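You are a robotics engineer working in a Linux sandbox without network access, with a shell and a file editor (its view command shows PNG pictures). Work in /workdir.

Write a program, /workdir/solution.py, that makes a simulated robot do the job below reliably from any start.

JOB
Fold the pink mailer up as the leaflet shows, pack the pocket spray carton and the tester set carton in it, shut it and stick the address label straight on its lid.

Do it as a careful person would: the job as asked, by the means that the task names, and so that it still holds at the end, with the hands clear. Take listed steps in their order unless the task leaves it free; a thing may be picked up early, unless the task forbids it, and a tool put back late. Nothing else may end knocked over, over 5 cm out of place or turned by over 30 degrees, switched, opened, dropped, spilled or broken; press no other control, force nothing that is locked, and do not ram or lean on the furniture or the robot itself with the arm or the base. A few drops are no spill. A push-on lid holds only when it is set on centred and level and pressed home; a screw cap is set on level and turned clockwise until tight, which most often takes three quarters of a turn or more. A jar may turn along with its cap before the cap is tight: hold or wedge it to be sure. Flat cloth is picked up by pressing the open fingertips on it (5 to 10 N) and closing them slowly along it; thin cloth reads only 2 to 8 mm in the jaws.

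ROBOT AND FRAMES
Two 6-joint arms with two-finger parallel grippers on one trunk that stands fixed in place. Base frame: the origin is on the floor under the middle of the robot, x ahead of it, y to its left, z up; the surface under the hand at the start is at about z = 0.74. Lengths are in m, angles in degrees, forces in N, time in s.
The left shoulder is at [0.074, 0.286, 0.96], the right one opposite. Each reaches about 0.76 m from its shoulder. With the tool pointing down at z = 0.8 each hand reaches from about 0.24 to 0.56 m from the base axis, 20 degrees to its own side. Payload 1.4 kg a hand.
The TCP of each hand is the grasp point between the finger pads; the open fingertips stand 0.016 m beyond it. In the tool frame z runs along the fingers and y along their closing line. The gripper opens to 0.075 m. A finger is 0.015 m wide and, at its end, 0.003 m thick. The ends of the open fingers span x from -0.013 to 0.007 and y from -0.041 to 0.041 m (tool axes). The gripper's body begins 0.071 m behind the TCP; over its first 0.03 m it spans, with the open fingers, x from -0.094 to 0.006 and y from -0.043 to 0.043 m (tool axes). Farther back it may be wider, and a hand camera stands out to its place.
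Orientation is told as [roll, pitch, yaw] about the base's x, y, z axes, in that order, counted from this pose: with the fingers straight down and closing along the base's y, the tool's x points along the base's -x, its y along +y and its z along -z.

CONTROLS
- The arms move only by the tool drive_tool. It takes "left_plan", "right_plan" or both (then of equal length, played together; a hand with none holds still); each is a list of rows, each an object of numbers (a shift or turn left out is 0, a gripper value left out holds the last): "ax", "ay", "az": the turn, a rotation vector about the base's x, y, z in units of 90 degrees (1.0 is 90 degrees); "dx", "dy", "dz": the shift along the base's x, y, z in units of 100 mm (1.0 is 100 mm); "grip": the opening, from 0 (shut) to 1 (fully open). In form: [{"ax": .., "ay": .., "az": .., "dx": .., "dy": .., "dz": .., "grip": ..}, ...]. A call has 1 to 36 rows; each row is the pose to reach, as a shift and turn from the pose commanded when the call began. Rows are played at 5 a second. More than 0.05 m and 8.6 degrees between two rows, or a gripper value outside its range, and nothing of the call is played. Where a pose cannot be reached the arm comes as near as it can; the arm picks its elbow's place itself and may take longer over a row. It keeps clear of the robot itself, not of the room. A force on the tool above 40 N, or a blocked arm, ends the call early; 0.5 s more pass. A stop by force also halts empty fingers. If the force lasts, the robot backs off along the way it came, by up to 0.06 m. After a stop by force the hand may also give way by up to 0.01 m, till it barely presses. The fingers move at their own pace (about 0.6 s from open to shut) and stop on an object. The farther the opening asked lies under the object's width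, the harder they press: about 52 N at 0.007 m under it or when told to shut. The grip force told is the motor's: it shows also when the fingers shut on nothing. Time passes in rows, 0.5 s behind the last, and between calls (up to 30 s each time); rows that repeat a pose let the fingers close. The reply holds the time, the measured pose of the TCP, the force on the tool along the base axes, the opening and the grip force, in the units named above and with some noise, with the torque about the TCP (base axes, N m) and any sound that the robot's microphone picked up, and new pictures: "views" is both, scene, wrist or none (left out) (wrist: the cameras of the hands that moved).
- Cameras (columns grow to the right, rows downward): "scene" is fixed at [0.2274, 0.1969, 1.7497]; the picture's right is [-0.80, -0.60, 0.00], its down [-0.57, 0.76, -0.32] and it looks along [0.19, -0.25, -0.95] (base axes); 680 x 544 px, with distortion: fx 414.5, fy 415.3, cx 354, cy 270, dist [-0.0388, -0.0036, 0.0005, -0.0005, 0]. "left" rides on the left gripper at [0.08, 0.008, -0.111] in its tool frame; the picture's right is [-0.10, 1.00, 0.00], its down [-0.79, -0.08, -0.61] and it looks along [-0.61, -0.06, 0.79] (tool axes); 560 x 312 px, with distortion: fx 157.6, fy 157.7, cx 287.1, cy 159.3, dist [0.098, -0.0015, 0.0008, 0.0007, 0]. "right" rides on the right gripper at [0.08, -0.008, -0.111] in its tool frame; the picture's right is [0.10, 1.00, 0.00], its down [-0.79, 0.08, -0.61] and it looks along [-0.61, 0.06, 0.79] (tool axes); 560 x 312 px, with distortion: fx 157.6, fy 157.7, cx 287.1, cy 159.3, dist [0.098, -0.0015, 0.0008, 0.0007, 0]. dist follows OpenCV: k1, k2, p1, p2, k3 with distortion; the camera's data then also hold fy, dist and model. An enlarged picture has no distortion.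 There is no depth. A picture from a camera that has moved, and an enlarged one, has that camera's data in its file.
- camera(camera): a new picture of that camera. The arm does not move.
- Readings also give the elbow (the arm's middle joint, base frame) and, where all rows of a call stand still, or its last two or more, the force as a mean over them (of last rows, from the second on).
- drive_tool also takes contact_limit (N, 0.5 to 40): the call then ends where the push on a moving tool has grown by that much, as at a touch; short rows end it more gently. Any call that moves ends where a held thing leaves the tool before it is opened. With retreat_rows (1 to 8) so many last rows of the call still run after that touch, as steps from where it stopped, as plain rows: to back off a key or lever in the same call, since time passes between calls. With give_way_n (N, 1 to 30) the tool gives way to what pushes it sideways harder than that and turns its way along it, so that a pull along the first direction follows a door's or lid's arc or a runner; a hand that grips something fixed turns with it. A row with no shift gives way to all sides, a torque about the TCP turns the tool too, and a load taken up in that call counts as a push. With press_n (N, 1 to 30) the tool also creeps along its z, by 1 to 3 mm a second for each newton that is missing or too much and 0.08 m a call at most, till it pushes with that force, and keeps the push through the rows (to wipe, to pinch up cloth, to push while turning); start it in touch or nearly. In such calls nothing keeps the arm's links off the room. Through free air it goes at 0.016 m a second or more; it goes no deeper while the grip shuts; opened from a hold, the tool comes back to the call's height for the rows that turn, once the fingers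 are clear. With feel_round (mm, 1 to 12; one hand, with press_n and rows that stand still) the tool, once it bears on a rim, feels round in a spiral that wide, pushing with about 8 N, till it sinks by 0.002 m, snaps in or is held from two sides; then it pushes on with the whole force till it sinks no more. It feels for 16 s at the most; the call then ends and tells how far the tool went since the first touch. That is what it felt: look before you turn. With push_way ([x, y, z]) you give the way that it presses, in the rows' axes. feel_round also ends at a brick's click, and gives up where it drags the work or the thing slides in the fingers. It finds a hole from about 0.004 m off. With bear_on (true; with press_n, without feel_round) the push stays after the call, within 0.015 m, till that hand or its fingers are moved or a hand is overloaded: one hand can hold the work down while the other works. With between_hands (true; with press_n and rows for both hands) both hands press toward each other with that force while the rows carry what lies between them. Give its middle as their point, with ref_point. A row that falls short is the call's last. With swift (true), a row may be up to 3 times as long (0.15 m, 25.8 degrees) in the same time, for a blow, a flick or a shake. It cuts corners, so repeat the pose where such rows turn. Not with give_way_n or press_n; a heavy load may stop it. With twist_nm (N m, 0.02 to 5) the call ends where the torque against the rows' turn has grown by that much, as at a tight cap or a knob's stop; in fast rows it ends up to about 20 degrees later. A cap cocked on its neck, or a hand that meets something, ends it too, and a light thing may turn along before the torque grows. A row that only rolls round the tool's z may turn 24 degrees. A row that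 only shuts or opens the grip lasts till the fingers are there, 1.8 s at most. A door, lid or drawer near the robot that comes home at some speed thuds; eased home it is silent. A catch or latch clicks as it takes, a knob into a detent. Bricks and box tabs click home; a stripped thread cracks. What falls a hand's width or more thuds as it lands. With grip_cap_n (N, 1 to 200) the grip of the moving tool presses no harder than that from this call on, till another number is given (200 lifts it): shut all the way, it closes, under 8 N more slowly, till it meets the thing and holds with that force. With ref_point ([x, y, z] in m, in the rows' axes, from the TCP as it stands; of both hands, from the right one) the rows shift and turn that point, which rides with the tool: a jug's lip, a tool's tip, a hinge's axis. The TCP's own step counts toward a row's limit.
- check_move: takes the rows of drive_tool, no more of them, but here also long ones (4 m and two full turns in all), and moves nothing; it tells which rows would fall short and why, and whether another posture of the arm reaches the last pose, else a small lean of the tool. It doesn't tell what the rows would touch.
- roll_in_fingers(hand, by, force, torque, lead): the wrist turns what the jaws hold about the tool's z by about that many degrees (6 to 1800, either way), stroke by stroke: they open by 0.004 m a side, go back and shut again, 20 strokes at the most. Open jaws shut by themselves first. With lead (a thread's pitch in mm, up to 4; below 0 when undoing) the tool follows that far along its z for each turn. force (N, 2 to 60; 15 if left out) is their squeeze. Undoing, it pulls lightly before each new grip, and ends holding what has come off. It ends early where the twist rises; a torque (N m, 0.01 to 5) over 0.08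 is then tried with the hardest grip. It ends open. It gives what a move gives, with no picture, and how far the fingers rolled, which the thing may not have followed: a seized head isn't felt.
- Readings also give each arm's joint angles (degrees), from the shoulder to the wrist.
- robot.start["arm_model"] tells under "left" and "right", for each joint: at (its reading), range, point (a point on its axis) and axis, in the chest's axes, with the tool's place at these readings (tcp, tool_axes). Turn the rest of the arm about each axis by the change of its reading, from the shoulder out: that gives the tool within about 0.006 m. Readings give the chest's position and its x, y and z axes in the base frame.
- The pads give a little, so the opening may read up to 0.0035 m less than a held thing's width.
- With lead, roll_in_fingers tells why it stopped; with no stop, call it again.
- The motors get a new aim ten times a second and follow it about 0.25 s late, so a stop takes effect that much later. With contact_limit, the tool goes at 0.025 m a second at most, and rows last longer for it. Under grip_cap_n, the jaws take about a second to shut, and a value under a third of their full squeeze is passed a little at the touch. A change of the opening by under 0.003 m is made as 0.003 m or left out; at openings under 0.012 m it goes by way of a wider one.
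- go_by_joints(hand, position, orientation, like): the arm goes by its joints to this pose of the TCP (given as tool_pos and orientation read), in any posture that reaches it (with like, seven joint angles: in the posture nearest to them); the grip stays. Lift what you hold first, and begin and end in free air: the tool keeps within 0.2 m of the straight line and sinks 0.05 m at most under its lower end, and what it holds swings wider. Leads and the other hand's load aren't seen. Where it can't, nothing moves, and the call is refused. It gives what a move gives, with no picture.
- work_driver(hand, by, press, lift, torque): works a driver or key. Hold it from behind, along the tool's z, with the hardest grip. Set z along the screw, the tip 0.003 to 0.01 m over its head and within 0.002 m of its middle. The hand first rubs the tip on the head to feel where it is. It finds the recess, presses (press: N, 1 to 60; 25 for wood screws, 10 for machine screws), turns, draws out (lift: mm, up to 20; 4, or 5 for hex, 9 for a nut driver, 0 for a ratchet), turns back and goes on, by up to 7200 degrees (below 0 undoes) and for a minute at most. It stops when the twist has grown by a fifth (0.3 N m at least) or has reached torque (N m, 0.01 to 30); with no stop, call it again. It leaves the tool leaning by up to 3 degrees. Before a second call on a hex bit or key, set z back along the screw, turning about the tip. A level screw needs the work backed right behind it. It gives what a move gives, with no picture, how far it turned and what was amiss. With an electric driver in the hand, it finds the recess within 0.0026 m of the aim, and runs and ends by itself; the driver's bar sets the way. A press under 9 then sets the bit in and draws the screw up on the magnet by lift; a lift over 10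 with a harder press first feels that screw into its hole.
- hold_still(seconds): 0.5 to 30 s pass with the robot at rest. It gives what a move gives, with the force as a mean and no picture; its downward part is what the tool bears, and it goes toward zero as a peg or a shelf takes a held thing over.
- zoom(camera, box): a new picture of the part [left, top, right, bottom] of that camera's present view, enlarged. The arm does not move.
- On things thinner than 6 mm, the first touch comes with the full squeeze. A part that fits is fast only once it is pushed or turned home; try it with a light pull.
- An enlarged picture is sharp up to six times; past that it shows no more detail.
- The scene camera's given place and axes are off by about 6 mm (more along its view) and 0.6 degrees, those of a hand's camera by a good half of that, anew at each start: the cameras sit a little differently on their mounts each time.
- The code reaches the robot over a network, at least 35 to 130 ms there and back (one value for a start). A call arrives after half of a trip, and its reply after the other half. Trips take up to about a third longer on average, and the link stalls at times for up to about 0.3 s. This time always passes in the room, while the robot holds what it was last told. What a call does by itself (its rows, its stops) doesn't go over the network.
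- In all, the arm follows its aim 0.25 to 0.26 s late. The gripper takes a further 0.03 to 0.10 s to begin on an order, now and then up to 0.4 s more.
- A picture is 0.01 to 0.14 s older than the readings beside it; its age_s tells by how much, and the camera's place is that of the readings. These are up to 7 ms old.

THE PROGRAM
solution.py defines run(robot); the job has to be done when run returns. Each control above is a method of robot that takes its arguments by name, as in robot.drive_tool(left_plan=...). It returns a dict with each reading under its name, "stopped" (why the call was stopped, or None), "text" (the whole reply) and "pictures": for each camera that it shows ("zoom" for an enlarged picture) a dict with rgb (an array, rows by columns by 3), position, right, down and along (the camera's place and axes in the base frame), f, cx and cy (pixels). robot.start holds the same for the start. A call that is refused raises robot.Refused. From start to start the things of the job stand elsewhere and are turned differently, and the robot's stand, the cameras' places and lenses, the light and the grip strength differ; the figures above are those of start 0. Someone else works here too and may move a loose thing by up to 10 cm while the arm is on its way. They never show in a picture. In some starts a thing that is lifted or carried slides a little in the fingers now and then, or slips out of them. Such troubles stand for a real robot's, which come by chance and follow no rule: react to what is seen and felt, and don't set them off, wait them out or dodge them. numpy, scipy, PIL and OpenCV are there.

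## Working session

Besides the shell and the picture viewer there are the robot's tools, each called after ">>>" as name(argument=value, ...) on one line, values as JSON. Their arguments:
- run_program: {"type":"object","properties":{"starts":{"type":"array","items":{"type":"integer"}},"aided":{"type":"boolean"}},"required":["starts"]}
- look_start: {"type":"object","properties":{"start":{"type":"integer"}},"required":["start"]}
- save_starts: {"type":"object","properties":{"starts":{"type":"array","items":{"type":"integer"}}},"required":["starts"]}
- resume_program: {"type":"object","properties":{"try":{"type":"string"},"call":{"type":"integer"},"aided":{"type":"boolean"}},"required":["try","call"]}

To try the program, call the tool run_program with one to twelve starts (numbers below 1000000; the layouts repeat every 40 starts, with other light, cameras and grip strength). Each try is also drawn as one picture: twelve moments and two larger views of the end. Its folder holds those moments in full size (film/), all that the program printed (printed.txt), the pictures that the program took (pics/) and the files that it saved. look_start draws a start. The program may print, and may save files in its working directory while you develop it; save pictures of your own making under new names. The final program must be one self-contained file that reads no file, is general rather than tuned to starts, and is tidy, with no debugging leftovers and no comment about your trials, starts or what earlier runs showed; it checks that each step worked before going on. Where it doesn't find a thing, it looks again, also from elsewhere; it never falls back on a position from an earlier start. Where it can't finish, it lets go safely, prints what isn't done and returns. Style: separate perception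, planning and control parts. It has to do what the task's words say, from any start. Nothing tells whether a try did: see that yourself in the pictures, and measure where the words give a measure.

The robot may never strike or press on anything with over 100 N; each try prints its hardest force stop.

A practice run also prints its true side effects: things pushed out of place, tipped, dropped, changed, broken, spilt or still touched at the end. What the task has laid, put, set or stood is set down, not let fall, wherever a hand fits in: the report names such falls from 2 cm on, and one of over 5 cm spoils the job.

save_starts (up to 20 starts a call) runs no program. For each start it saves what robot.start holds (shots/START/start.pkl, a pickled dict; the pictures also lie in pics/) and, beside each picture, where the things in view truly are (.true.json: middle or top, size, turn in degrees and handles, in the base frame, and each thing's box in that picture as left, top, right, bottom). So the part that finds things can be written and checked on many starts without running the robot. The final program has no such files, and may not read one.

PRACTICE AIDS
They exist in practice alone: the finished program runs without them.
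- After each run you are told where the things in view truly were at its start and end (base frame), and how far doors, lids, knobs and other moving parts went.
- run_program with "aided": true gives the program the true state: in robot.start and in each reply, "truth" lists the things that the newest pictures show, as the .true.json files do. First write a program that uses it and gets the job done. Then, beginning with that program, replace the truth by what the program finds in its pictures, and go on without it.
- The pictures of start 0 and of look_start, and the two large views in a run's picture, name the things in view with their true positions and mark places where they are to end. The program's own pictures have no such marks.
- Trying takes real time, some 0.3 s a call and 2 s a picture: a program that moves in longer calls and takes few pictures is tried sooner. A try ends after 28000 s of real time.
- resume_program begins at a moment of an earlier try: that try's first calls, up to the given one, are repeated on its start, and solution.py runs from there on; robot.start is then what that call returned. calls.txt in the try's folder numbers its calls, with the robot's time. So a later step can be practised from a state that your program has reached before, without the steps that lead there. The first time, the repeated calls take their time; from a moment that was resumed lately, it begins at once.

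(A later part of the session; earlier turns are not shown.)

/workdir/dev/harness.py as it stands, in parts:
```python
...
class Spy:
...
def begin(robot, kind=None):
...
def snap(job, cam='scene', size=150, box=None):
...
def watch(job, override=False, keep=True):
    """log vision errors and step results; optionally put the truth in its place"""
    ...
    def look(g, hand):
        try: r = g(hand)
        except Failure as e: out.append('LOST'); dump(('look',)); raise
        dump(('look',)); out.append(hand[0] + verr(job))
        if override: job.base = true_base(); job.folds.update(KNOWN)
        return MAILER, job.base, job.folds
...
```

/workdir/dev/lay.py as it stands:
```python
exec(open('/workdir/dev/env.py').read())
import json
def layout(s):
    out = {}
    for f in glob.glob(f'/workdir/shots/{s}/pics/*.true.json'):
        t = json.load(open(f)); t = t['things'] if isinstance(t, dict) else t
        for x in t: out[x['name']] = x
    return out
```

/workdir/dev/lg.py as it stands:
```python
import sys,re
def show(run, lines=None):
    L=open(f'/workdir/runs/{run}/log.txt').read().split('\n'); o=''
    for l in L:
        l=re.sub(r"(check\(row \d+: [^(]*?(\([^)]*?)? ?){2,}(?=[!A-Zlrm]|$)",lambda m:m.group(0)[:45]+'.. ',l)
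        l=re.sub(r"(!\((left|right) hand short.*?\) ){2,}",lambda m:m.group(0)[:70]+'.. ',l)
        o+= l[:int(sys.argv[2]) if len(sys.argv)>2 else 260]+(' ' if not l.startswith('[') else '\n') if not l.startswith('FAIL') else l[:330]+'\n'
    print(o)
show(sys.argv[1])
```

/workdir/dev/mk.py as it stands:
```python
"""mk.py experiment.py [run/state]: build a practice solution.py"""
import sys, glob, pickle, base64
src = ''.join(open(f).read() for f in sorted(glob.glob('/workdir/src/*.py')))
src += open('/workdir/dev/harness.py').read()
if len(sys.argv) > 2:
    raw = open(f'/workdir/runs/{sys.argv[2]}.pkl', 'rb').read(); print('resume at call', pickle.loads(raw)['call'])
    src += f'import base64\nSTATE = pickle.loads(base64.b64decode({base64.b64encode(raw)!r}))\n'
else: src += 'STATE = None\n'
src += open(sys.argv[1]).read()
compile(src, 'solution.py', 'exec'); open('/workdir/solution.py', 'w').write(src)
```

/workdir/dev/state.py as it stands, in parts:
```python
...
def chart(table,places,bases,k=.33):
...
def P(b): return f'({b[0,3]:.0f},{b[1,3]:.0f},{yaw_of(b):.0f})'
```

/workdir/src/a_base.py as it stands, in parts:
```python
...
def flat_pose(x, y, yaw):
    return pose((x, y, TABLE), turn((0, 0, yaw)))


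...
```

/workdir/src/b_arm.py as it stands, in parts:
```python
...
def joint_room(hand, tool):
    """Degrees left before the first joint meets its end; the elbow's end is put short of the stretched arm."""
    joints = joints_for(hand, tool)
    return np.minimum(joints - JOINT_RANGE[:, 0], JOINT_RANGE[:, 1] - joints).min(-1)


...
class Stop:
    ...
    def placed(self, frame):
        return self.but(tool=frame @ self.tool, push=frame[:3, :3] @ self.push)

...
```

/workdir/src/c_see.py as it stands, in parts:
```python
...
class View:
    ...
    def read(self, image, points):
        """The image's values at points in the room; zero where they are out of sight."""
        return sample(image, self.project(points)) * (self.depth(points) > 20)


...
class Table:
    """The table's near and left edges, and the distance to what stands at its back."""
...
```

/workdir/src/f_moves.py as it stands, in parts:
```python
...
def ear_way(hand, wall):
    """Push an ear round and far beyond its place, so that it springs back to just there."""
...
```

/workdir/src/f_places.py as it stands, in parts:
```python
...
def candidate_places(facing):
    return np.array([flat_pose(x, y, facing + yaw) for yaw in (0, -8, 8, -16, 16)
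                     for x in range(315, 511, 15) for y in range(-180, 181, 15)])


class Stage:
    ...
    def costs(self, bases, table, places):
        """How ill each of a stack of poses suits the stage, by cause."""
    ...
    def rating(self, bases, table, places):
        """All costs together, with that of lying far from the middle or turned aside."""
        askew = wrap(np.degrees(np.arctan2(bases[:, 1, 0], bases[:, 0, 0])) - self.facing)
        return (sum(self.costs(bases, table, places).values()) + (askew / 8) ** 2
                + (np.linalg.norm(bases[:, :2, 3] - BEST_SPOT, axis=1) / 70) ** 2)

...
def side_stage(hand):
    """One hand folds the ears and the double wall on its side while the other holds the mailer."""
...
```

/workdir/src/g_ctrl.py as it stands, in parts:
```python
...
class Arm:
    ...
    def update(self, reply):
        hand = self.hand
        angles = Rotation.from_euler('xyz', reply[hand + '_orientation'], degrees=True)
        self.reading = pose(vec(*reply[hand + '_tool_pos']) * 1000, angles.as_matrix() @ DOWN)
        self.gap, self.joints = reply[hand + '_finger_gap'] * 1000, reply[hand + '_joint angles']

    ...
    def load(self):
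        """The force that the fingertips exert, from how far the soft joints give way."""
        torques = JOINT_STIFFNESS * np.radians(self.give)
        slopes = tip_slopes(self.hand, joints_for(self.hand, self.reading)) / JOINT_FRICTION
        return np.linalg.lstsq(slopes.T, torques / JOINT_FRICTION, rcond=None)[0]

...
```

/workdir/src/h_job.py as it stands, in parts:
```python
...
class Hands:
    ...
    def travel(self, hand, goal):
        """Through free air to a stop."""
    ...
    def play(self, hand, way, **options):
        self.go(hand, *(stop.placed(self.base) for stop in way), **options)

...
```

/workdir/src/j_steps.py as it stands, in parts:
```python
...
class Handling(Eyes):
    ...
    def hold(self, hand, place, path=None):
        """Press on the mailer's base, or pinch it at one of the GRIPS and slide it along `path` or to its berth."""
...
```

>>> run_program(starts=[20,21,22,23,24,25], aided=true)

```text
start 20: the program ran to its end; ended at 1170 s after 566 calls; force stops 0; side effects: none; picture: runs/160_start20/film.png
truly, at the start (base frame, m): pink mailer middle [0.364, -0.098, 0.741], turned -79.0 degrees; pocket spray carton middle [0.269, 0.249, 0.749], turned -125.0 degrees; pink mailer inside top [0.368, -0.098, 0.742], turned -79.0 degrees; tester set carton middle [0.389, 0.21, 0.748], turned -13.0 degrees; address label middle [0.468, -0.338, 0.815], turned -81.0 degrees; pink mailer right front ear middle [0.306, -0.218, 0.741], turned to -0.0 degrees (shut 90.0, open 0.0); pink mailer front wall middle [0.285, -0.113, 0.741], turned to 0.0 degrees (shut 90.0, open 0.0); pink mailer right outer wall middle [0.385, -0.213, 0.741], turned to -0.0 degrees (shut 90.0, open 0.0); pink mailer right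 wall top middle [0.391, -0.244, 0.741], turned to -0.0 degrees (shut 90.0, open 0.0); pink mailer right inner wall middle [0.397, -0.275, 0.741], turned to -0.0 degrees (shut 90.0, open 0.0); pink mailer left front ear middle [0.267, -0.008, 0.741], turned to -0.0 degrees (shut 90.0, open 0.0); pink mailer right back ear middle [0.461, -0.189, 0.741], turned to 0.0 degrees (shut 90.0, open 0.0); pink mailer back wall middle [0.443, -0.084, 0.741], turned to -0.0 degrees (shut 90.0, open 0.0); pink mailer left outer wall middle [0.342, 0.016, 0.741], turned to -0.0 degrees (shut 90.0, open 0.0); pink mailer left wall top middle [0.337, 0.048, 0.741], turned to -0.0 degrees (shut 90.0, open 0.0); pink mailer left back ear middle [0.422, 0.021, 0.741], turned to 0.0 degrees (shut 90.0, open 0.0)
truly, at the end (base frame, m): pink mailer middle [0.453, -0.004, 0.741], turned -95.0 degrees; pocket spray carton middle [0.465, -0.002, 0.751], turned 85.0 degrees; pink mailer inside top [0.457, -0.004, 0.742], turned -95.0 degrees; tester set carton middle [0.459, -0.006, 0.769], turned -96.0 degrees; address label middle [0.468, -0.338, 0.815], turned -81.0 degrees; label feeder middle [0.51, -0.331, 0.777], turned -81.0 degrees
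truly, parts that move: pink mailer right front ear turns from 90 (shut) to 0 (open) degrees: -0 at the start, -8.8 to 139.9 on the way, 89.5 at the end; pink mailer front wall turns from 90 (shut) to 0 (open) degrees: 0 at the start, 0 to 140.4 on the way, 90.9 at the end; pink mailer right outer wall turns from 90 (shut) to 0 (open) degrees: -0 at the start, -0 to 90.4 on the way, 89.6 at the end; pink mailer right wall top turns from 90 (shut) to 0 (open) degrees: -0 at the start, -0 to 93.1 on the way, 92.6 at the end; pink mailer right inner wall turns from 90 (shut) to 0 (open) degrees: -0 at the start, -0 to 110.4 on the way, 86.7 at the end; pink mailer left front ear turns from 90 (shut) to 0 (open) degrees: -0 at the start, -8.8 to 135.5 on the way, 89.5 at the end; pink mailer right back ear turns from 90 (shut) to 0 (open) degrees: 0 at the start, -5.1 to 150.2 on the way, 89.4 at the end; pink mailer back wall turns from 90 (shut) to 0 (open) degrees: -0 at the start, -0.2 to 138.5 on the way, 91.2 at the end
FAIL shut_lid l: the lid does not stay shut l<-4,-1,0> !!STOP@506(stopped in row 36 (left hand): the held thing left the tool; the comma) m<-3,-0,1 L69/67 w+89/100 T91/103> L=67 T=103
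FAIL shut_lid l: the lid does not stay shut CLEAR@512(the lid does not stay shut) l<-2,-2,0 w+90/100> MOVED l<-3,-1,0 w+90/100> m<-4,-3,0 L54/54 w+91/100> B=91 L=54 T=52
FAIL shut_lid l: the lid does not stay shut CLEAR@539(the lid does not stay shut) l<-2,-4,-0> m<-4,-3,0 L54/54 w+89/100> 
GAVE UP in step 22: the lid does not stay shut
END t=1169 i-85 L54 t-94 T52 sp(-3,12,-180)z11 te(1,6,-1)z29 la(331,44,14)z75

start 21: the program ran to its end; ended at 820 s after 410 calls; force stops 1, the hardest at 44 N; side effects: none; picture: runs/160_start21/film.png
truly, at the start (base frame, m): pink mailer middle [0.244, 0.033, 0.741], turned -56.0 degrees; pocket spray carton middle [0.308, 0.349, 0.749], turned 0.0 degrees; pink mailer inside top [0.248, 0.035, 0.742], turned -56.0 degrees; tester set carton middle [0.421, 0.337, 0.748], turned 63.0 degrees; address label middle [0.414, -0.254, 0.815], turned -63.0 degrees; pink mailer right outer wall middle [0.309, -0.064, 0.741], turned to -0.0 degrees (shut 90.0, open 0.0); pink mailer right front ear middle [0.238, -0.099, 0.741], turned to -0.0 degrees (shut 90.0, open 0.0); pink mailer right wall top middle [0.327, -0.09, 0.741], turned to -0.0 degrees (shut 90.0, open 0.0); pink mailer right inner wall middle [0.345, -0.116, 0.741], turned to -0.0 degrees (shut 90.0, open 0.0); pink mailer right back ear middle [0.369, -0.011, 0.741], turned to 0.0 degrees (shut 90.0, open 0.0); pink mailer front wall middle [0.178, -0.012, 0.741], turned to 0.0 degrees (shut 90.0, open 0.0); pink mailer back wall middle [0.311, 0.078, 0.741], turned to -0.0 degrees (shut 90.0, open 0.0); pink mailer left lid wing middle [0.323, 0.204, 0.741], turned to 0.0 degrees (shut 90.0, open 0.0); pink mailer right lid wing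 middle [0.433, 0.04, 0.741], turned to 0.0 degrees (shut 90.0, open 0.0); pink mailer left back ear middle [0.251, 0.166, 0.741], turned to 0.0 degrees (shut 90.0, open 0.0); pink mailer lid middle [0.377, 0.122, 0.741], turned to -0.0 degrees (shut 90.0, open 0.0)
truly, at the end (base frame, m): pink mailer middle [0.365, 0.185, 0.741], turned -79.0 degrees; pocket spray carton middle [0.54, 0.345, 0.749], turned -89.0 degrees; pink mailer inside top [0.368, 0.186, 0.742], turned -79.0 degrees; tester set carton middle [0.24, 0.359, 0.748], turned -61.0 degrees; address label middle [0.414, -0.254, 0.815], turned -63.0 degrees; pink mailer left inner wall middle [0.329, 0.361, 0.742], turned to -0.0 degrees (shut 90.0, open 0.0); pink mailer left lid wing middle [0.428, 0.299, 0.845], turned to 0.4 degrees (shut 90.0, open 0.0); pink mailer left wall top middle [0.335, 0.331, 0.742], turned to -0.0 degrees (shut 90.0, open 0.0); pink mailer left front ear middle [0.29, 0.279, 0.769], turned to -0.6 degrees (shut 90.0, open 0.0); pink mailer left outer wall middle [0.341, 0.299, 0.742], turned to 0.7 degrees (shut 90.0, open 0.0); pink mailer left back ear middle [0.403, 0.302, 0.767], turned to -1.0 degrees (shut 90.0, open 0.0); pink mailer tuck flap middle [0.467, 0.206, 0.917], turned to 0.3 degrees (shut 90.0, open 0.0); label feeder middle [0.453, -0.234, 0.777], turned -63.0 degrees; pink mailer lid middle [0.448, 0.202, 0.844], turned to 5.4 degrees (shut 90.0, open 0.0); pink mailer front wall middle [0.311, 0.174, 0.77], turned to 84.3 degrees (shut 90.0, open 0.0); pink mailer back wall middle [0.425, 0.197, 0.769], turned to 69.5 degrees (shut 90.0, open 0.0)
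truly, parts that move: pink mailer right outer wall turns from 90 (shut) to 0 (open) degrees: -0 at the start, -0.1 to 1.1 on the way, 0.1 at the end; pink mailer right front ear turns from 90 (shut) to 0 (open) degrees: -0 at the start, -10.2 to 39.8 on the way, 36.6 at the end; pink mailer right wall top turns from 90 (shut) to 0 (open) degrees: -0 at the start, -0 to 0.4 on the way, 0 at the end; pink mailer right inner wall turns from 90 (shut) to 0 (open) degrees: -0 at the start, -0 to -0 on the way, 0 at the end; pink mailer right back ear turns from 90 (shut) to 0 (open) degrees: 0 at the start, -2.1 to 0.5 on the way, -1.5 at the end; pink mailer front wall turns from 90 (shut) to 0 (open) degrees: 0 at the start, 0 to 141.1 on the way, 84.3 at the end; pink mailer back wall turns from 90 (shut) to 0 (open) degrees: -0 at the start, -0.1 to 136.5 on the way, 69.5 at the end; pink mailer left lid wing turns from 90 (shut) to 0 (open) degrees: 0 at the start, 0 to 0.6 on the way, 0.4 at the end
FAIL fold_ears r: a front ear does not stay in l<-1,-4,-0> r<-0,2,-0> m<-1,2,0 fe+40/38 F81/90> B=71 F=90 fe+=38
FAIL fold_ears r: a front ear does not stay in CLEAR@270(a front ear does not stay in) l<0,-4,0> r<-2,1,0> m<-1,1,1 fe+40/38 F81/90> 
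FAIL fold_ears r: a front ear does not stay in CLEAR@299(a front ear does not stay in) l<-0,-5,-0> r<-1,1,-0 F81/90> m<-1,1,-0 fe+40/34 F81/90> fe+=34
FAIL fold_ears r: a front ear does not stay in r<-1,1,-0 F80/90> m<-1,1,-0 fe+45/36 F80/90> be+=-2 fe+=36
FAIL fold_ears r: a front ear does not stay in CLEAR@341(a front ear does not stay in) l<-0,-5,-1 fe+46/36> r<-1,0,0 fe+46/36 F80/90> m<-2,1,1 fe+45/40 F79/90> fe+=40
FAIL fold_ears r: a front ear does not stay in CLEAR@370(a front ear does not stay in) l<-0,-5,-1> r<-1,1,0 F78/90> m<-2,2,0 fe+45/37 F77/90> B=70 fe+=37
GAVE UP in step 8: a front ear does not stay in
END t=820 B70 be+-2 be--1 F84 fe+37 fe--1 i+0 i--0 L5 o+0 o-1 t+0 t--0 T0 sp(-124,202,-10)z9 te(-195,-90,18)z8 la(440,-36,16)z75

start 22: the program ran to its end; ended at 1196 s after 600 calls; force stops 0; side effects: none; picture: runs/160_start22/film.png
truly, at the start (base frame, m): pink mailer middle [0.366, -0.153, 0.741], turned -18.0 degrees; pocket spray carton middle [0.289, 0.189, 0.749], turned 170.0 degrees; pink mailer inside top [0.368, -0.15, 0.742], turned -18.0 degrees; tester set carton middle [0.223, 0.081, 0.748], turned -145.0 degrees; address label middle [0.364, -0.381, 0.815], turned -114.0 degrees; label feeder middle [0.403, -0.399, 0.777], turned -114.0 degrees; pink mailer front wall middle [0.341, -0.229, 0.741], turned to -0.0 degrees (shut 90.0, open 0.0); pink mailer left lid wing middle [0.323, 0.03, 0.741], turned to 0.0 degrees (shut 90.0, open 0.0); pink mailer left back ear middle [0.29, -0.045, 0.741], turned to 0.0 degrees (shut 90.0, open 0.0); pink mailer right front ear middle [0.442, -0.262, 0.741], turned to -0.0 degrees (shut 90.0, open 0.0); pink mailer left front ear middle [0.24, -0.195, 0.741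], turned to -0.0 degrees (shut 90.0, open 0.0); pink mailer left wall top middle [0.225, -0.107, 0.741], turned to -0.0 degrees (shut 90.0, open 0.0); pink mailer lid middle [0.417, -0.002, 0.741], turned to -0.0 degrees (shut 90.0, open 0.0); pink mailer left outer wall middle [0.256, -0.117, 0.741], turned to -0.0 degrees (shut 90.0, open 0.0); pink mailer left inner wall middle [0.196, -0.097, 0.741], turned to -0.0 degrees (shut 90.0, open 0.0); pink mailer back wall middle [0.392, -0.077, 0.741], turned to -0.0 degrees (shut 90.0, open 0.0)
truly, at the end (base frame, m): pink mailer middle [0.407, 0.002, 0.741], turned -90.0 degrees; address label middle [0.412, -0.018, 0.799], turned -90.0 degrees; label feeder middle [0.403, -0.399, 0.777], turned -114.0 degrees; pink mailer left wall top middle [0.407, 0.086, 0.8], turned to 85.7 degrees (shut 90.0, open 0.0)
truly, parts that move: pink mailer front wall turns from 90 (shut) to 0 (open) degrees: -0 at the start, -0 to 141.9 on the way, 89.3 at the end; pink mailer left lid wing turns from 90 (shut) to 0 (open) degrees: 0 at the start, 0 to 171.1 on the way, 101.5 at the end; pink mailer left back ear turns from 90 (shut) to 0 (open) degrees: 0 at the start, -6.1 to 144 on the way, 89.5 at the end; pink mailer right front ear turns from 90 (shut) to 0 (open) degrees: -0 at the start, -11.9 to 139.4 on the way, 89.4 at the end; pink mailer left front ear turns from 90 (shut) to 0 (open) degrees: -0 at the start, -11.9 to 140.8 on the way, 89.4 at the end; pink mailer left wall top turns from 90 (shut) to 0 (open) degrees: -0 at the start, -0.1 to 90.9 on the way, 85.7 at the end; pink mailer lid turns from 90 (shut) to 0 (open) degrees: -0 at the start, -14.5 to 91.5 on the way, 91.5 at the end; pink mailer left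 outer wall turns from 90 (shut) to 0 (open) degrees: -0 at the start, -0 to 89.9 on the way, 89.5 at the end
FAIL roll_side_wall r: a side wall does not stay up r<-1,0,0> CLEAR@248(the fingers missed the side wall) m<1,-0,-0 o+0/0> B=81
END t=1196 t-86 sp(-3,12,180)z11 te(-4,5,180)z29 la(20,5,-0)z59

start 23: the program ran to its end; ended at 1030 s after 496 calls; force stops 0; side effects: none; picture: runs/160_start23/film.png
truly, at the start (base frame, m): pink mailer middle [0.5, -0.052, 0.741], turned 18.0 degrees; pocket spray carton middle [0.458, 0.268, 0.749], turned 168.0 degrees; pink mailer inside top [0.499, -0.048, 0.742], turned 18.0 degrees; tester set carton middle [0.602, 0.285, 0.748], turned -173.0 degrees; address label middle [0.43, -0.359, 0.815], turned -106.0 degrees; pink mailer left inner wall middle [0.329, -0.107, 0.741], turned to -0.0 degrees (shut 90.0, open 0.0); pink mailer left wall top middle [0.359, -0.097, 0.741], turned to -0.0 degrees (shut 90.0, open 0.0); pink mailer left outer wall middle [0.389, -0.087, 0.741], turned to -0.0 degrees (shut 90.0, open 0.0); pink mailer left front ear middle [0.423, -0.159, 0.741], turned to -0.0 degrees (shut 90.0, open 0.0); pink mailer left back ear middle [0.375, -0.009, 0.741], turned to 0.0 degrees (shut 90.0, open 0.0); pink mailer left lid wing middle [0.357, 0.071, 0.741], turned to 0.0 degrees (shut 90.0, open 0.0); pink mailer front wall middle [0.525, -0.128, 0.741], turned to 0.0 degrees (shut 90.0, open 0.0); pink mailer back wall middle [0.475, 0.025, 0.741], turned to -0.0 degrees (shut 90.0, open 0.0); pink mailer tuck flap middle [0.428, 0.172, 0.741], turned to -0.0 degrees (shut 90.0, open 0.0); pink mailer lid middle [0.451, 0.1, 0.741], turned to -0.0 degrees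 (shut 90.0, open 0.0); label feeder middle [0.471, -0.371, 0.777], turned -106.0 degrees
truly, at the end (base frame, m): pink mailer middle [0.389, -0.001, 0.741], turned -91.0 degrees; address label middle [0.38, -0.021, 0.799], turned -91.0 degrees; label feeder middle [0.471, -0.371, 0.777], turned -106.0 degrees; pink mailer left wall top middle [0.391, 0.084, 0.8], turned to 83.3 degrees (shut 90.0, open 0.0)
truly, parts that move: pink mailer left inner wall turns from 90 (shut) to 0 (open) degrees: -0 at the start, -0.1 to 109.9 on the way, 96 at the end; pink mailer left wall top turns from 90 (shut) to 0 (open) degrees: -0 at the start, -0.1 to 83.7 on the way, 83.3 at the end; pink mailer left outer wall turns from 90 (shut) to 0 (open) degrees: -0 at the start, -0 to 89.9 on the way, 89.6 at the end; pink mailer left front ear turns from 90 (shut) to 0 (open) degrees: -0 at the start, -18.4 to 139.1 on the way, 89.4 at the end; pink mailer left back ear turns from 90 (shut) to 0 (open) degrees: 0 at the start, -7.6 to 136.4 on the way, 89.5 at the end; pink mailer left lid wing turns from 90 (shut) to 0 (open) degrees: 0 at the start, 0 to 167.1 on the way, 99.1 at the end; pink mailer front wall turns from 90 (shut) to 0 (open) degrees: 0 at the start, 0 to 144.3 on the way, 89.4 at the end; pink mailer back wall turns from 90 (shut) to 0 (open) degrees: -0 at the start, -0.2 to 139.8 on the way, 91 at the end
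END t=1029 i+86 i-96 t-83 sp(-3,13,180)z11 te(-6,5,180)z29 la(20,-9,0)z59

start 24: the program ran to its end; ended at 1176 s after 553 calls; force stops 0; side effects: none; picture: runs/160_start24/film.png
truly, at the start (base frame, m): pink mailer middle [0.26, -0.013, 0.741], turned -85.0 degrees; pocket spray carton middle [0.276, 0.345, 0.749], turned 131.0 degrees; pink mailer inside top [0.264, -0.013, 0.742], turned -85.0 degrees; tester set carton middle [0.52, 0.22, 0.748], turned 4.0 degrees; address label middle [0.401, -0.334, 0.815], turned -60.0 degrees; pink mailer right outer wall middle [0.271, -0.129, 0.741], turned to -0.0 degrees (shut 90.0, open 0.0); pink mailer left back ear middle [0.328, 0.1, 0.741], turned to 0.0 degrees (shut 90.0, open 0.0); pink mailer left lid wing middle [0.41, 0.1, 0.741], turned to 0.0 degrees (shut 90.0, open 0.0); pink mailer back wall middle [0.34, -0.005, 0.741], turned to -0.0 degrees (shut 90.0, open 0.0); pink mailer front wall middle [0.18, -0.021, 0.741], turned to -0.0 degrees (shut 90.0, open 0.0); pink mailer right back ear middle [0.349, -0.112, 0.741], turned to 0.0 degrees (shut 90.0, open 0.0); pink mailer right front ear middle [0.192, -0.127, 0.741], turned to -0.0 degrees (shut 90.0, open 0.0); pink mailer right wall top middle [0.274, -0.161, 0.741], turned to -0.0 degrees (shut 90.0, open 0.0); pink mailer left inner wall middle [0.243, 0.166, 0.741], turned to -0.0 degrees (shut 90.0, open 0.0); pink mailer left wall top middle [0.246, 0.135, 0.741], turned to -0.0 degrees (shut 90.0, open 0.0); pink mailer left outer wall middle [0.249, 0.103, 0.741], turned to -0.0 degrees (shut 90.0, open 0.0)
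truly, at the end (base frame, m): pink mailer middle [0.365, -0.024, 0.741], turned -90.0 degrees; address label middle [0.369, -0.046, 0.799], turned -90.0 degrees; label feeder middle [0.438, -0.312, 0.777], turned -60.0 degrees; pink mailer right wall top middle [0.365, -0.108, 0.8], turned to 94.2 degrees (shut 90.0, open 0.0); pink mailer right front ear middle [0.336, -0.108, 0.769], turned to 89.4 degrees (shut 90.0, open 0.0); pink mailer right outer wall middle [0.365, -0.111, 0.771], turned to 89.6 degrees (shut 90.0, open 0.0); pink mailer right inner wall middle [0.365, -0.105, 0.771], turned to 85.1 degrees (shut 90.0, open 0.0); pink mailer right lid wing middle [0.366, -0.098, 0.776], turned to 97.4 degrees (shut 90.0, open 0.0)
truly, parts that move: pink mailer right outer wall turns from 90 (shut) to 0 (open) degrees: -0 at the start, -0 to 90.3 on the way, 89.6 at the end; pink mailer left back ear turns from 90 (shut) to 0 (open) degrees: 0 at the start, -4.4 to 148.6 on the way, 89.5 at the end; pink mailer left lid wing turns from 90 (shut) to 0 (open) degrees: 0 at the start, -0.2 to 170.5 on the way, 101.3 at the end; pink mailer back wall turns from 90 (shut) to 0 (open) degrees: -0 at the start, -0.2 to 138.1 on the way, 91 at the end; pink mailer front wall turns from 90 (shut) to 0 (open) degrees: -0 at the start, -0 to 143.4 on the way, 89.4 at the end; pink mailer right back ear turns from 90 (shut) to 0 (open) degrees: 0 at the start, -4.4 to 141.4 on the way, 89.5 at the end; pink mailer right front ear turns from 90 (shut) to 0 (open) degrees: -0 at the start, -14.9 to 149.1 on the way, 89.4 at the end; pink mailer right wall top turns from 90 (shut) to 0 (open) degrees: -0 at the start, -0 to 94.4 on the way, 94.2 at the end
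END t=1175 i+85 i-85 t+94 t-95 sp(0,12,-179)z11 te(-4,4,-0)z29 la(22,4,-0)z59

start 25: the program ran to its end; ended at 1338 s after 604 calls; force stops 0; side effects: none; picture: runs/160_start25/film.png
truly, at the start (base frame, m): pink mailer middle [0.483, -0.034, 0.741], turned 9.0 degrees; pocket spray carton middle [0.401, 0.292, 0.749], turned 49.0 degrees; pink mailer inside top [0.482, -0.03, 0.742], turned 9.0 degrees; tester set carton middle [0.622, 0.24, 0.748], turned 25.0 degrees; address label middle [0.377, -0.313, 0.815], turned -82.0 degrees; pink mailer left inner wall middle [0.305, -0.062, 0.741], turned to -0.0 degrees (shut 90.0, open 0.0); pink mailer left wall top middle [0.336, -0.057, 0.741], turned to -0.0 degrees (shut 90.0, open 0.0); pink mailer left outer wall middle [0.368, -0.052, 0.741], turned to -0.0 degrees (shut 90.0, open 0.0); pink mailer left front ear middle [0.39, -0.128, 0.741], turned to -0.0 degrees (shut 90.0, open 0.0); pink mailer left lid wing middle [0.361, 0.109, 0.741], turned to 0.0 degrees (shut 90.0, open 0.0); pink mailer tuck flap middle [0.447, 0.199, 0.741], turned to -0.0 degrees (shut 90.0, open 0.0); pink mailer left back ear middle [0.366, 0.028, 0.741], turned to 0.0 degrees (shut 90.0, open 0.0); pink mailer lid middle [0.458, 0.124, 0.741], turned to -0.0 degrees (shut 90.0, open 0.0); pink mailer front wall middle [0.495, -0.113, 0.741], turned to 0.0 degrees (shut 90.0, open 0.0); pink mailer back wall middle [0.471, 0.046, 0.741], turned to -0.0 degrees (shut 90.0, open 0.0); label feeder middle [0.419, -0.307, 0.777], turned -82.0 degrees
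truly, at the end (base frame, m): pink mailer middle [0.486, -0.006, 0.741], turned -93.0 degrees; pocket spray carton middle [0.499, -0.008, 0.751], turned -92.0 degrees; pink mailer inside top [0.49, -0.007, 0.742], turned -93.0 degrees; tester set carton middle [0.497, -0.006, 0.769], turned -92.0 degrees; address label middle [0.377, -0.313, 0.815], turned -82.0 degrees; label feeder middle [0.419, -0.307, 0.777], turned -82.0 degrees
truly, parts that move: pink mailer left inner wall turns from 90 (shut) to 0 (open) degrees: -0 at the start, -0 to 108.4 on the way, 94.3 at the end; pink mailer left wall top turns from 90 (shut) to 0 (open) degrees: -0 at the start, -0 to 99.7 on the way, 84.9 at the end; pink mailer left outer wall turns from 90 (shut) to 0 (open) degrees: -0 at the start, -0 to 90.1 on the way, 89.6 at the end; pink mailer left front ear turns from 90 (shut) to 0 (open) degrees: -0 at the start, -13.4 to 138.3 on the way, 89.4 at the end; pink mailer left lid wing turns from 90 (shut) to 0 (open) degrees: 0 at the start, -1.5 to 172 on the way, 101.9 at the end; pink mailer tuck flap turns from 90 (shut) to 0 (open) degrees: -0 at the start, -1.9 to 114.9 on the way, 49.9 at the end; pink mailer left back ear turns from 90 (shut) to 0 (open) degrees: 0 at the start, -5 to 147.4 on the way, 89.4 at the end; pink mailer lid turns from 90 (shut) to 0 (open) degrees: -0 at the start, -13.5 to 87.2 on the way, 54.2 at the end
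FAIL pack spray: the spray carton slipped from the fingers l<-1,-1,-0> sp<-0,2,-1> sp<-1,1,0> MOVED l<18,3,7> MOVED !!STOP@388(stopped in row 26 (left hand): the held thing left the tool; the comma) l<1,-0,0> L=3
FAIL shut_lid l: the lid does not stay shut l<-2,-0,-1> !!STOP@552(stopped in row 7 (left hand): the held thing left the tool; the comman) m<-2,-0,-0 L55/54 w-90/102 w+89/98 T69/53> B=91 L=54 T=53
FAIL shut_lid l: the lid does not stay shut CLEAR@558(the lid does not stay shut) l<-2,-1,-0> m<-1,-0,-0 L55/54 w-91/102 T78/51> 
FAIL shut_lid l: the lid does not stay shut CLEAR@577(the lid does not stay shut) l<-2,-1,-0> m<-3,0,-0 L55/54 w-91/102 T82/50> t+=93 T=50
GAVE UP in step 22: the lid does not stay shut
END t=1337 i+86 i-94 L54 t-85 T50 sp(1,13,1)z11 te(-1,11,1)z29 la(312,-93,11)z75
```

```bash
cd /workdir && python dev/lg.py 160_start20 330 | tail -9; echo; python dev/lg.py 160_start25 330 | tail -10; echo; python dev/lg.py 160_start21 420 | head -9; grep -n "held thing" -r runs/160_start2[05]/calls.txt | head
```

```text
pack tester l<-4,-1,1> te<2,6,0> MOVED te<1,5,0> te<-0,1,1>  [s17 425]
bring r tuck(401,-18,-91) r<2,-1,1> MOVED r<4,0,0> B=90 L=2 T=-2 [s18 444]
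fold_wing l l<-3,-2,-0> m<-2,-1,-0 w-104/98> w-=98 [s19 459]
fold_wing r l<-2,-2,-0> r<3,-1,1> m<3,-1,0 w+105/101> w+=101 [s20 485]
fold_tuck l m<-4,-0,0 T53/50> i+=86 L=-2 t+=93 T=50 [s21 498]
FAIL shut_lid l: the lid does not stay shut l<-4,-1,0> !!STOP@506(stopped in row 36 (left hand): the held thing left the tool; the comma) m<-3,-0,1 L69/67 w+89/100 T91/103> L=67 T=103
FAIL shut_lid l: the lid does not stay shut CLEAR@512(the lid does not stay shut) l<-2,-2,0 w+90/100> MOVED l<-3,-1,0 w+90/100> m<-4,-3,0 L54/54 w+91/100> B=91 L=54 T=52
FAIL shut_lid l: the lid does not stay shut CLEAR@539(the lid does not stay shut) l<-2,-4,-0> m<-4,-3,0 L54/54 w+89/100> 
GAVE UP in step 22: the lid does not stay shut END t=1169 i-85 L54 t-94 T52 sp(-3,12,-180)z11 te(1,6,-1)z29 la(331,44,14)z75 {'name': 'address label', 'centre': [0.468, -0.338, 0.815], 'size': [0.06, 0.08, 0.0], 'yaw': -81.0, 'tilt': 0, 'foot_top_z': [0.815, 0.816]}  

pack spray CLEAR@399(the spray carton slipped from the fingers) l<-0,-0,0> sp<0,4,-1> MOVED sp<0,4,-1> sp<2,2,-0>  [s16 438]
pack tester l<-1,1,0> te<1,5,-1> MOVED te<0,5,-0> te<2,2,-0>  [s17 468]
bring r tuck(390,0,-90) r<1,-5,0> MOVED r<3,-5,-0> T=-2 [s18 489]
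fold_wing l l<-2,-1,-0> m<-1,1,-1 w-99/102> w-=102 [s19 504]
fold_wing r l<-1,-1,-1> r<-0,-3,-0 w-111/102> m<1,-2,-0 w+100/98> L=1 w+=98 [s20 530]
fold_tuck l m<-2,2,-1 T55/49> L=-1 T=49 [s21 543]
FAIL shut_lid l: the lid does not stay shut l<-2,-0,-1> !!STOP@552(stopped in row 7 (left hand): the held thing left the tool; the comman) m<-2,-0,-0 L55/54 w-90/102 w+89/98 T69/53> B=91 L=54 T=53
FAIL shut_lid l: the lid does not stay shut CLEAR@558(the lid does not stay shut) l<-2,-1,-0> m<-1,-0,-0 L55/54 w-91/102 T78/51> 
FAIL shut_lid l: the lid does not stay shut CLEAR@577(the lid does not stay shut) l<-2,-1,-0> m<-3,0,-0 L55/54 w-91/102 T82/50> t+=93 T=50
GAVE UP in step 22: the lid does not stay shut END t=1337 i+86 i-94 L54 t-85 T50 sp(1,13,1)z11 te(-1,11,1)z29 la(312,-93,11)z75 {'name': 'address label', 'centre': [0.377, -0.313, 0.815], 'size': [0.06, 0.08, 0.0], 'yaw': -82.0, 'tilt': 0, 'foot_top_z': [0.815, 0.816]}  

calibrate  put_aside spray la<10,-7,-0> sp<-2,0,-0> te<1,2,1> la<10,-7,-0> sp<-2,1,-0> sp<-3,-2,-0>  put_aside tester te<1,3,1> te<-4,-2,-0>  lay_out_blank(407,60,14) !!STOP@78(stopped in row 6 (right hand): the force on the tool passed its limit )  calibrate  [s3 163]
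raise_back_wall r<2,-2,0> l<-2,-0,-0> m<-1,-0,-0 B80/79> B=79 L=5 [s4 195]
raise_front_wall l<1,1,-0> r<2,-2,0> m<-0,0,0 fe+-13/-1 fe--10/-1 F80/84> B=75 F=84 L=6 [s5 235]
bring l front(375,180,-82) l<1,1,0 fe+-13/-1> B=73 [s6 249]
FAIL fold_ears r: a front ear does not stay in l<-1,-4,-0> r<-0,2,-0> m<-1,2,0 fe+40/38 F81/90> B=71 F=90 fe+=38
FAIL fold_ears r: a front ear does not stay in CLEAR@270(a front ear does not stay in) l<0,-4,0> r<-2,1,0> m<-1,1,1 fe+40/38 F81/90> 
FAIL fold_ears r: a front ear does not stay in CLEAR@299(a front ear does not stay in) l<-0,-5,-0> r<-1,1,-0 F81/90> m<-1,1,-0 fe+40/34 F81/90> fe+=34
FAIL fold_ears r: a front ear does not stay in r<-1,1,-0 F80/90> m<-1,1,-0 fe+45/36 F80/90> be+=-2 fe+=36
FAIL fold_ears r: a front ear does not stay in CLEAR@341(a front ear does not stay in) l<-0,-5,-1 fe+46/36> r<-1,0,0 fe+46/36 F80/90> m<-2,1,1 fe+45/40 F79/90> fe+=40
```

View /workdir/runs/160_start21/film.png

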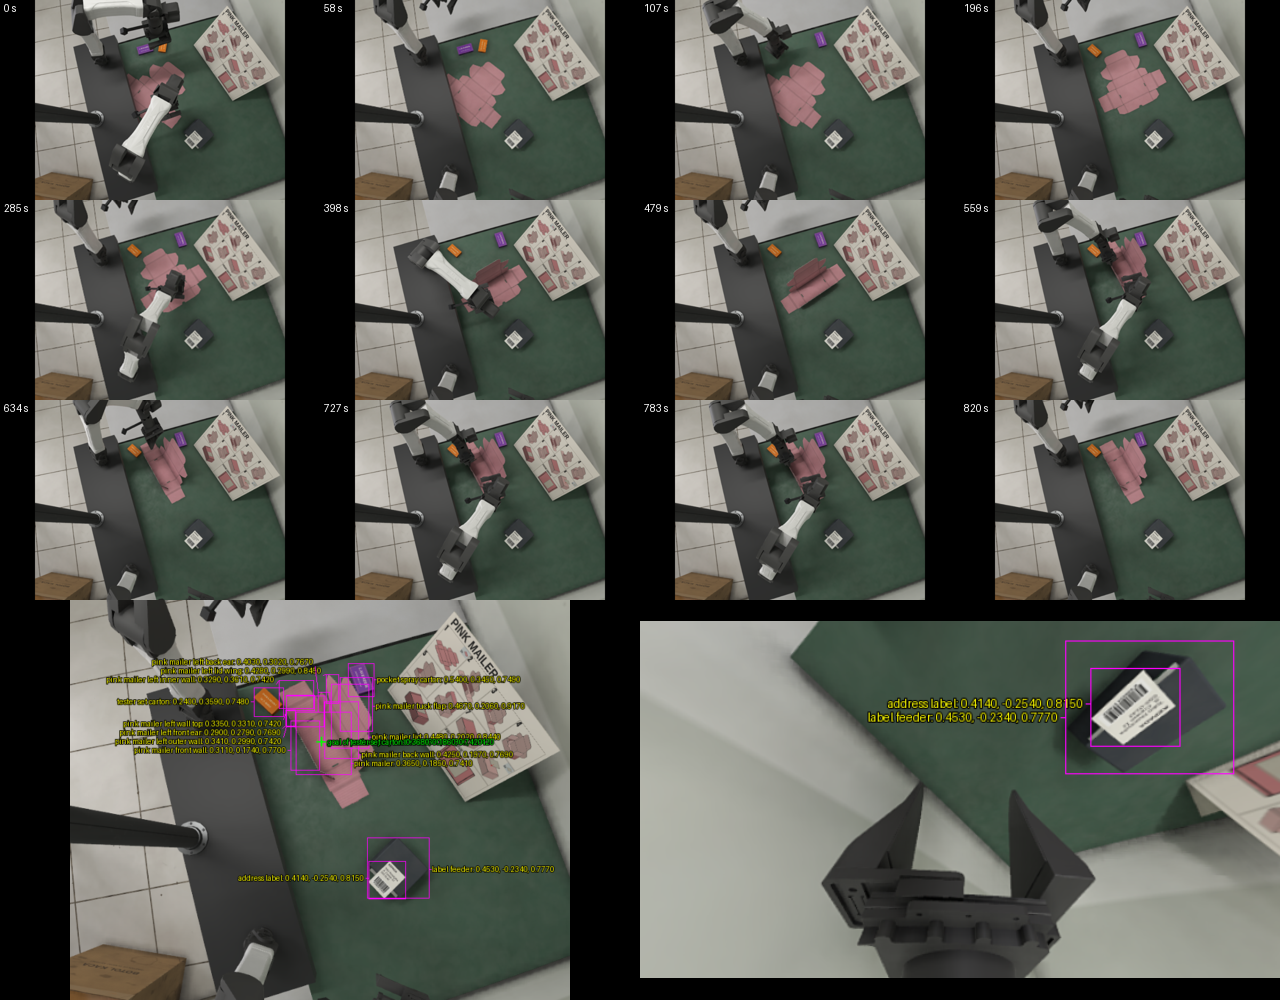

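```bash
cd /workdir && cat dev/state.py; sed -n '/^def ear_way/,/^def /p' src/f_moves.py; sed -n '/^class Table/,/^class /p' src/c_see.py
```

```text
exec(open('/workdir/dev/off.py').read()); exec(open('/workdir/dev/lay.py').read())
def offline(s):
    """base, table, places of a layout, from a run if there is one"""
    f=sorted(glob.glob(f'/workdir/runs/*_start{s}/found.pkl')+glob.glob(f'/workdir/shots/{s}/found.pkl'))
    if not f:
        class R: start=pickle.load(open(f'/workdir/shots/{s}/start.pkl','rb'))
        j=Eyes(R); j.base=search(j.overviews[:1],MAILER,range(0,360,6))[0]; j.survey.blank_lies_at(j.base)
        for v in j.overviews: j.survey.add_picture(v,True)
        j.survey.settle(); j.survey.settle(); j.base=j.survey.blank; j.find_things()
        f=[f'/workdir/shots/{s}/found.pkl']; pickle.dump(dict(table=vars(j.table),job=dict(base=j.base,places=j.places)),open(f[0],'wb'))
    d=pickle.load(open(f[0],'rb')); t=Table.__new__(Table); t.__dict__.update(d['table'])
    return d['job']['base'],t,d['job']['places']
def chart(table,places,bases,k=.33):
    im=np.full((int(760*k),int(1000*k),3),255,np.uint8)
    def px(p): p=np.asarray(p); return np.round(np.stack([(500-p[...,1])*k,(860-p[...,0])*k],-1)).astype(np.int32)
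    X,Y=np.meshgrid(860-np.arange(im.shape[0])/k,500-np.arange(im.shape[1])/k,indexing='ij'); P=np.stack([X,Y,X*0+TABLE],-1)
    im[table.inset(P)>0]=(200,230,200); im[table.distance(P)<0]=(120,120,120)
    for n,p in places.items():
        b=thing_block(n,p); cv2.fillPoly(im,[px(apply(b.frame,np.array([(-1,-1,0),(1,-1,0),(1,1,0),(-1,1,0)])*b.size/2))],dict(spray=(150,0,255),tester=(255,130,0),label=(0,0,0))[n])
    for pts,col in bases:
        q=px(pts); q=q[(q>=0).all(1)&(q<im.shape[1::-1]).all(1)]; im[q[:,1],q[:,0]]=col
    return im
def P(b): return f'({b[0,3]:.0f},{b[1,3]:.0f},{yaw_of(b):.0f})'
def ear_way(hand, wall):
    """Push an ear round and far beyond its place, so that it springs back to just there."""
    back = wall == 'back'
    hinge = Hinge(f'{wall} ear{MARK[hand]}', (HALF_V + 26) * (1 if back else -1))

    def tip(angle, moment=45, radius=34 if back else 36, behind=5, **more):
        part = np.clip(angle / 130, 0, 1)
        rotation = stance(hand, 45 + 17 * part, 27 * part if back else 12 - 5 * part)
        return hinge.press(radius, angle, rotation, moment, behind, **more).moved(UP * -8 * part)

    start = tip(0, 0, 36, 22 if back else 36)
    return [start.moved(UP * 45), start, tip(0, 0), *map(tip, range(15, 121, 15)),
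            tip(EAR_BEND[wall], rest=8), *(tip(angle, 0) for angle in (120, 100, 80, 60)),
            tip(40, 0, 50).moved(UP * 40)]


def scoop_way(hand):
class Table:
    """The table's near and left edges, and the distance to what stands at its back."""

    LOW, HIGH, BACK = vec(60, -560), vec(900, 620), 470

    def __init__(self, views, covered):
        grid = level_grid(self.LOW, self.HIGH, CELL, TABLE)
        green = np.any([view.read(view.colours['green'], grid) > 0.9 for view in views], 0)
        free = cv2.morphologyEx(np.uint8(green), cv2.MORPH_OPEN, np.ones((3, 3)))
        self.near = grid[np.argmax(free.sum(1) > 30), 0, 0]
        self.left = grid[0, ::-1][np.argmax(free.sum(0)[::-1] > 30), 1]
        for block in covered:
            free |= block.distance(grid) < 14
        blocked = (free == 0) & (grid[..., 0] > self.BACK) & (grid[..., 1] < self.left - 10)
        blocked = cv2.morphologyEx(np.uint8(blocked), cv2.MORPH_OPEN, np.ones((21, 21)))
        self.room = CELL * (cv2.distanceTransform(1 - blocked, cv2.DIST_L2, 5)
                            - cv2.distanceTransform(blocked, cv2.DIST_L2, 5))

    def distance(self, points):
        cells = np.clip((points[..., :2] - self.LOW) / CELL, 0, vec(*self.room.shape) - 1).astype(int)
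        return self.room[cells[..., 0], cells[..., 1]] + np.maximum(points[..., 2] - TABLE, 0) / 5

    def inset(self, points):
        return np.minimum(points[..., 0] - self.near, self.left - points[..., 1])


# ============================================================== perception: the robot's own errors


def camera_place(view, tool, mount):
    on_hand = inverse(view.reading) @ view.told
    return tool @ nudge(mount, on_hand[:3, 3]) @ on_hand


def camera_from_blank(view, base):
    """Where the camera is if the flat blank lies at `base`, with its information; or None."""
    centre = base[:3, 3]
    values, information, agreed = fit_outline(
        [view], MAILER, lambda values: (inverse(nudge(values, centre)) @ base, {}),
        vec(12, 12, 12, 4, 4, 4), 30)
    return (nudge(values, centre) @ view.frame, information) if agreed >= 70 else None


def fingertip_pixels(view):
    """The outermost pixel of each open finger in a hand camera's enlarged picture."""
    on_hand = inverse(view.reading) @ view.told
    found = []
    for s in (1, -1):
        corner = vec(3.5, s * (view.gap / 2 + 1.5), 14.5)
        guess, root = view.project([corner, corner + (0, s * 1.5, -15)], on_hand)
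        dark = cv2.morphologyEx(np.uint8(view.colours['dark']), cv2.MORPH_OPEN, np.ones((3, 3)))
        labels = cv2.connectedComponents(dark)[1]
        rows, columns = np.nonzero(labels)
        near = np.hypot(columns - guess[0], rows - guess[1]) < 70
        if near.sum() < 200:
            continue
        finger = np.bincount(labels[rows[near], columns[near]]).argmax()
        pixels = np.stack([columns, rows], 1)[near & (labels[rows, columns] == finger)]
        way = unit(guess - root)
        ahead = pixels @ way
        end = pixels[ahead > ahead.max() - 4].mean(0)
        end = end + way * (ahead.max() - end @ way)
        beyond = end + np.array(arc((0, 0), 14, -70, 70, 7)) @ [way, way[::-1] * (1, -1)]
        if sample(view.colours['pink'], beyond).min() > 0.5 and np.linalg.norm(end - guess) < 45:
            found.append((corner, end))
    return found


class Survey:
```

```bash
cd /workdir && cat > /tmp/t.py <<'E'
exec(open('/workdir/dev/state.py').read())
d=pickle.load(open('/workdir/runs/160_start21/s5.pkl','rb')); t=Table.__new__(Table); t.__dict__.update(d['table']); pl=d['job']['places']
print({k:P(v) for k,v in pl.items()}, t.near, t.left)
for hand in ('right','left'):
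    st=side_stage(hand); bases=candidate_places(st.facing); r=st.rating(bases,t,pl); c=st.costs(bases,t,pl)
    def show(i): print(' ',P(bases[i]),round(r[i],1),{k:round(float(v[i]),1) for k,v in c.items() if v[i]>0.3})
    print(hand)
    for i in np.argsort(r)[:3]: show(i)
    for y in (135,90,45,0): 
        m=np.where(abs(bases[:,1,3]-y)<1)[0]; show(m[r[m].argmin()])
st=side_stage('right')
for b in (flat_pose(375,180,-82),flat_pose(365,185,-79)):
  for nm,w in (('front',ear_way('right','front')),('back',ear_way('right','back'))):
    print(nm,np.round(joint_room('right',b@np.array([s.tool for s in w]))))
cv2.imwrite('/tmp/m.png',chart(t,pl,[],0.6)[...,::-1])
E
python /tmp/t.py; sed -n '/^def joint_room/,/^def /p' src/b_arm.py; cat runs/160_start21/checks.txt | cut -c1-250 | head -5
```

```text
{'label': '(407,-270,-64)', 'spray': '(542,343,-90)', 'tester': '(243,360,-60)'} 144.0 436.0
right
  (375,180,-82) 8.8 {'label': 0.3}
  (405,180,-90) 25.5 {'left': 12.2, 'label': 5.9}
  (375,165,-82) 28.4 {'label': 21.0}
  (330,135,-74) 141.3 {'trunk': 13.0, 'label': 105.0, 'tester': 14.0}
  (405,90,-90) 207.6 {'label': 205.5}
  (420,45,-98) 269.3 {'trunk': 10.6, 'left': 8.6, 'label': 248.4}
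  (330,0,-74) 346.8 {'trunk': 13.0, 'label': 328.8}
left
  (405,15,-90) 0.1 {}
  (405,30,-90) 0.3 {}
  (420,30,-90) 0.4 {}
  (405,135,-90) 4.3 {}
  (405,90,-90) 2.0 {}
  (405,45,-90) 0.6 {}
  (405,0,-98) 1.0 {}
front [48. 47. 55. 55. 52. 50. 48. 47. 45. 44. 43. 43. 43. 44. 46. 48. 50.]
back [12. 13. 23. 35. 45. 48. 49. 51. 53. 49. 42. 39. 42. 51. 52. 49. 47.]
front [50. 49. 56. 53. 51. 49. 47. 45. 44. 42. 41. 41. 41. 43. 45. 47. 48.]
back [ 4.  6. 17. 31. 41. 47. 48. 49. 51. 51. 44. 41. 44. 53. 50. 48. 46.]
def joint_room(hand, tool):
    """Degrees left before the first joint meets its end; the elbow's end is put short of the stretched arm."""
    joints = joints_for(hand, tool)
    return np.minimum(joints - JOINT_RANGE[:, 0], JOINT_RANGE[:, 1] - joints).min(-1)


def pointing(way, camera):cat: runs/160_start21/checks.txt: No such file or directory
```

```bash
cd /workdir && cat > dev/x2.py <<'E'
def run(robot):
    job = begin(robot); watch(job); OPT['stop'] = True
    job.hold('left', 'front'); job.look('right')
    way = ear_way('right', 'front')
    job.travel('right', way[0].placed(job.base))
    for k, s in enumerate(way[1:9], 1):
        job.play('right', [s]); st(job, f'{k}', 'right', 'left')
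        if k in (1, 2, 4, 5, 6, 8): snap(job, 'right', box=(200, 90, 380, 200))
    print(job.rig['right'].joints, job.rig['right'].offsets, job.rig['right'].sag)
E
python dev/mk.py dev/x2.py 160_start21/s6
```

```text
resume at call 249
```

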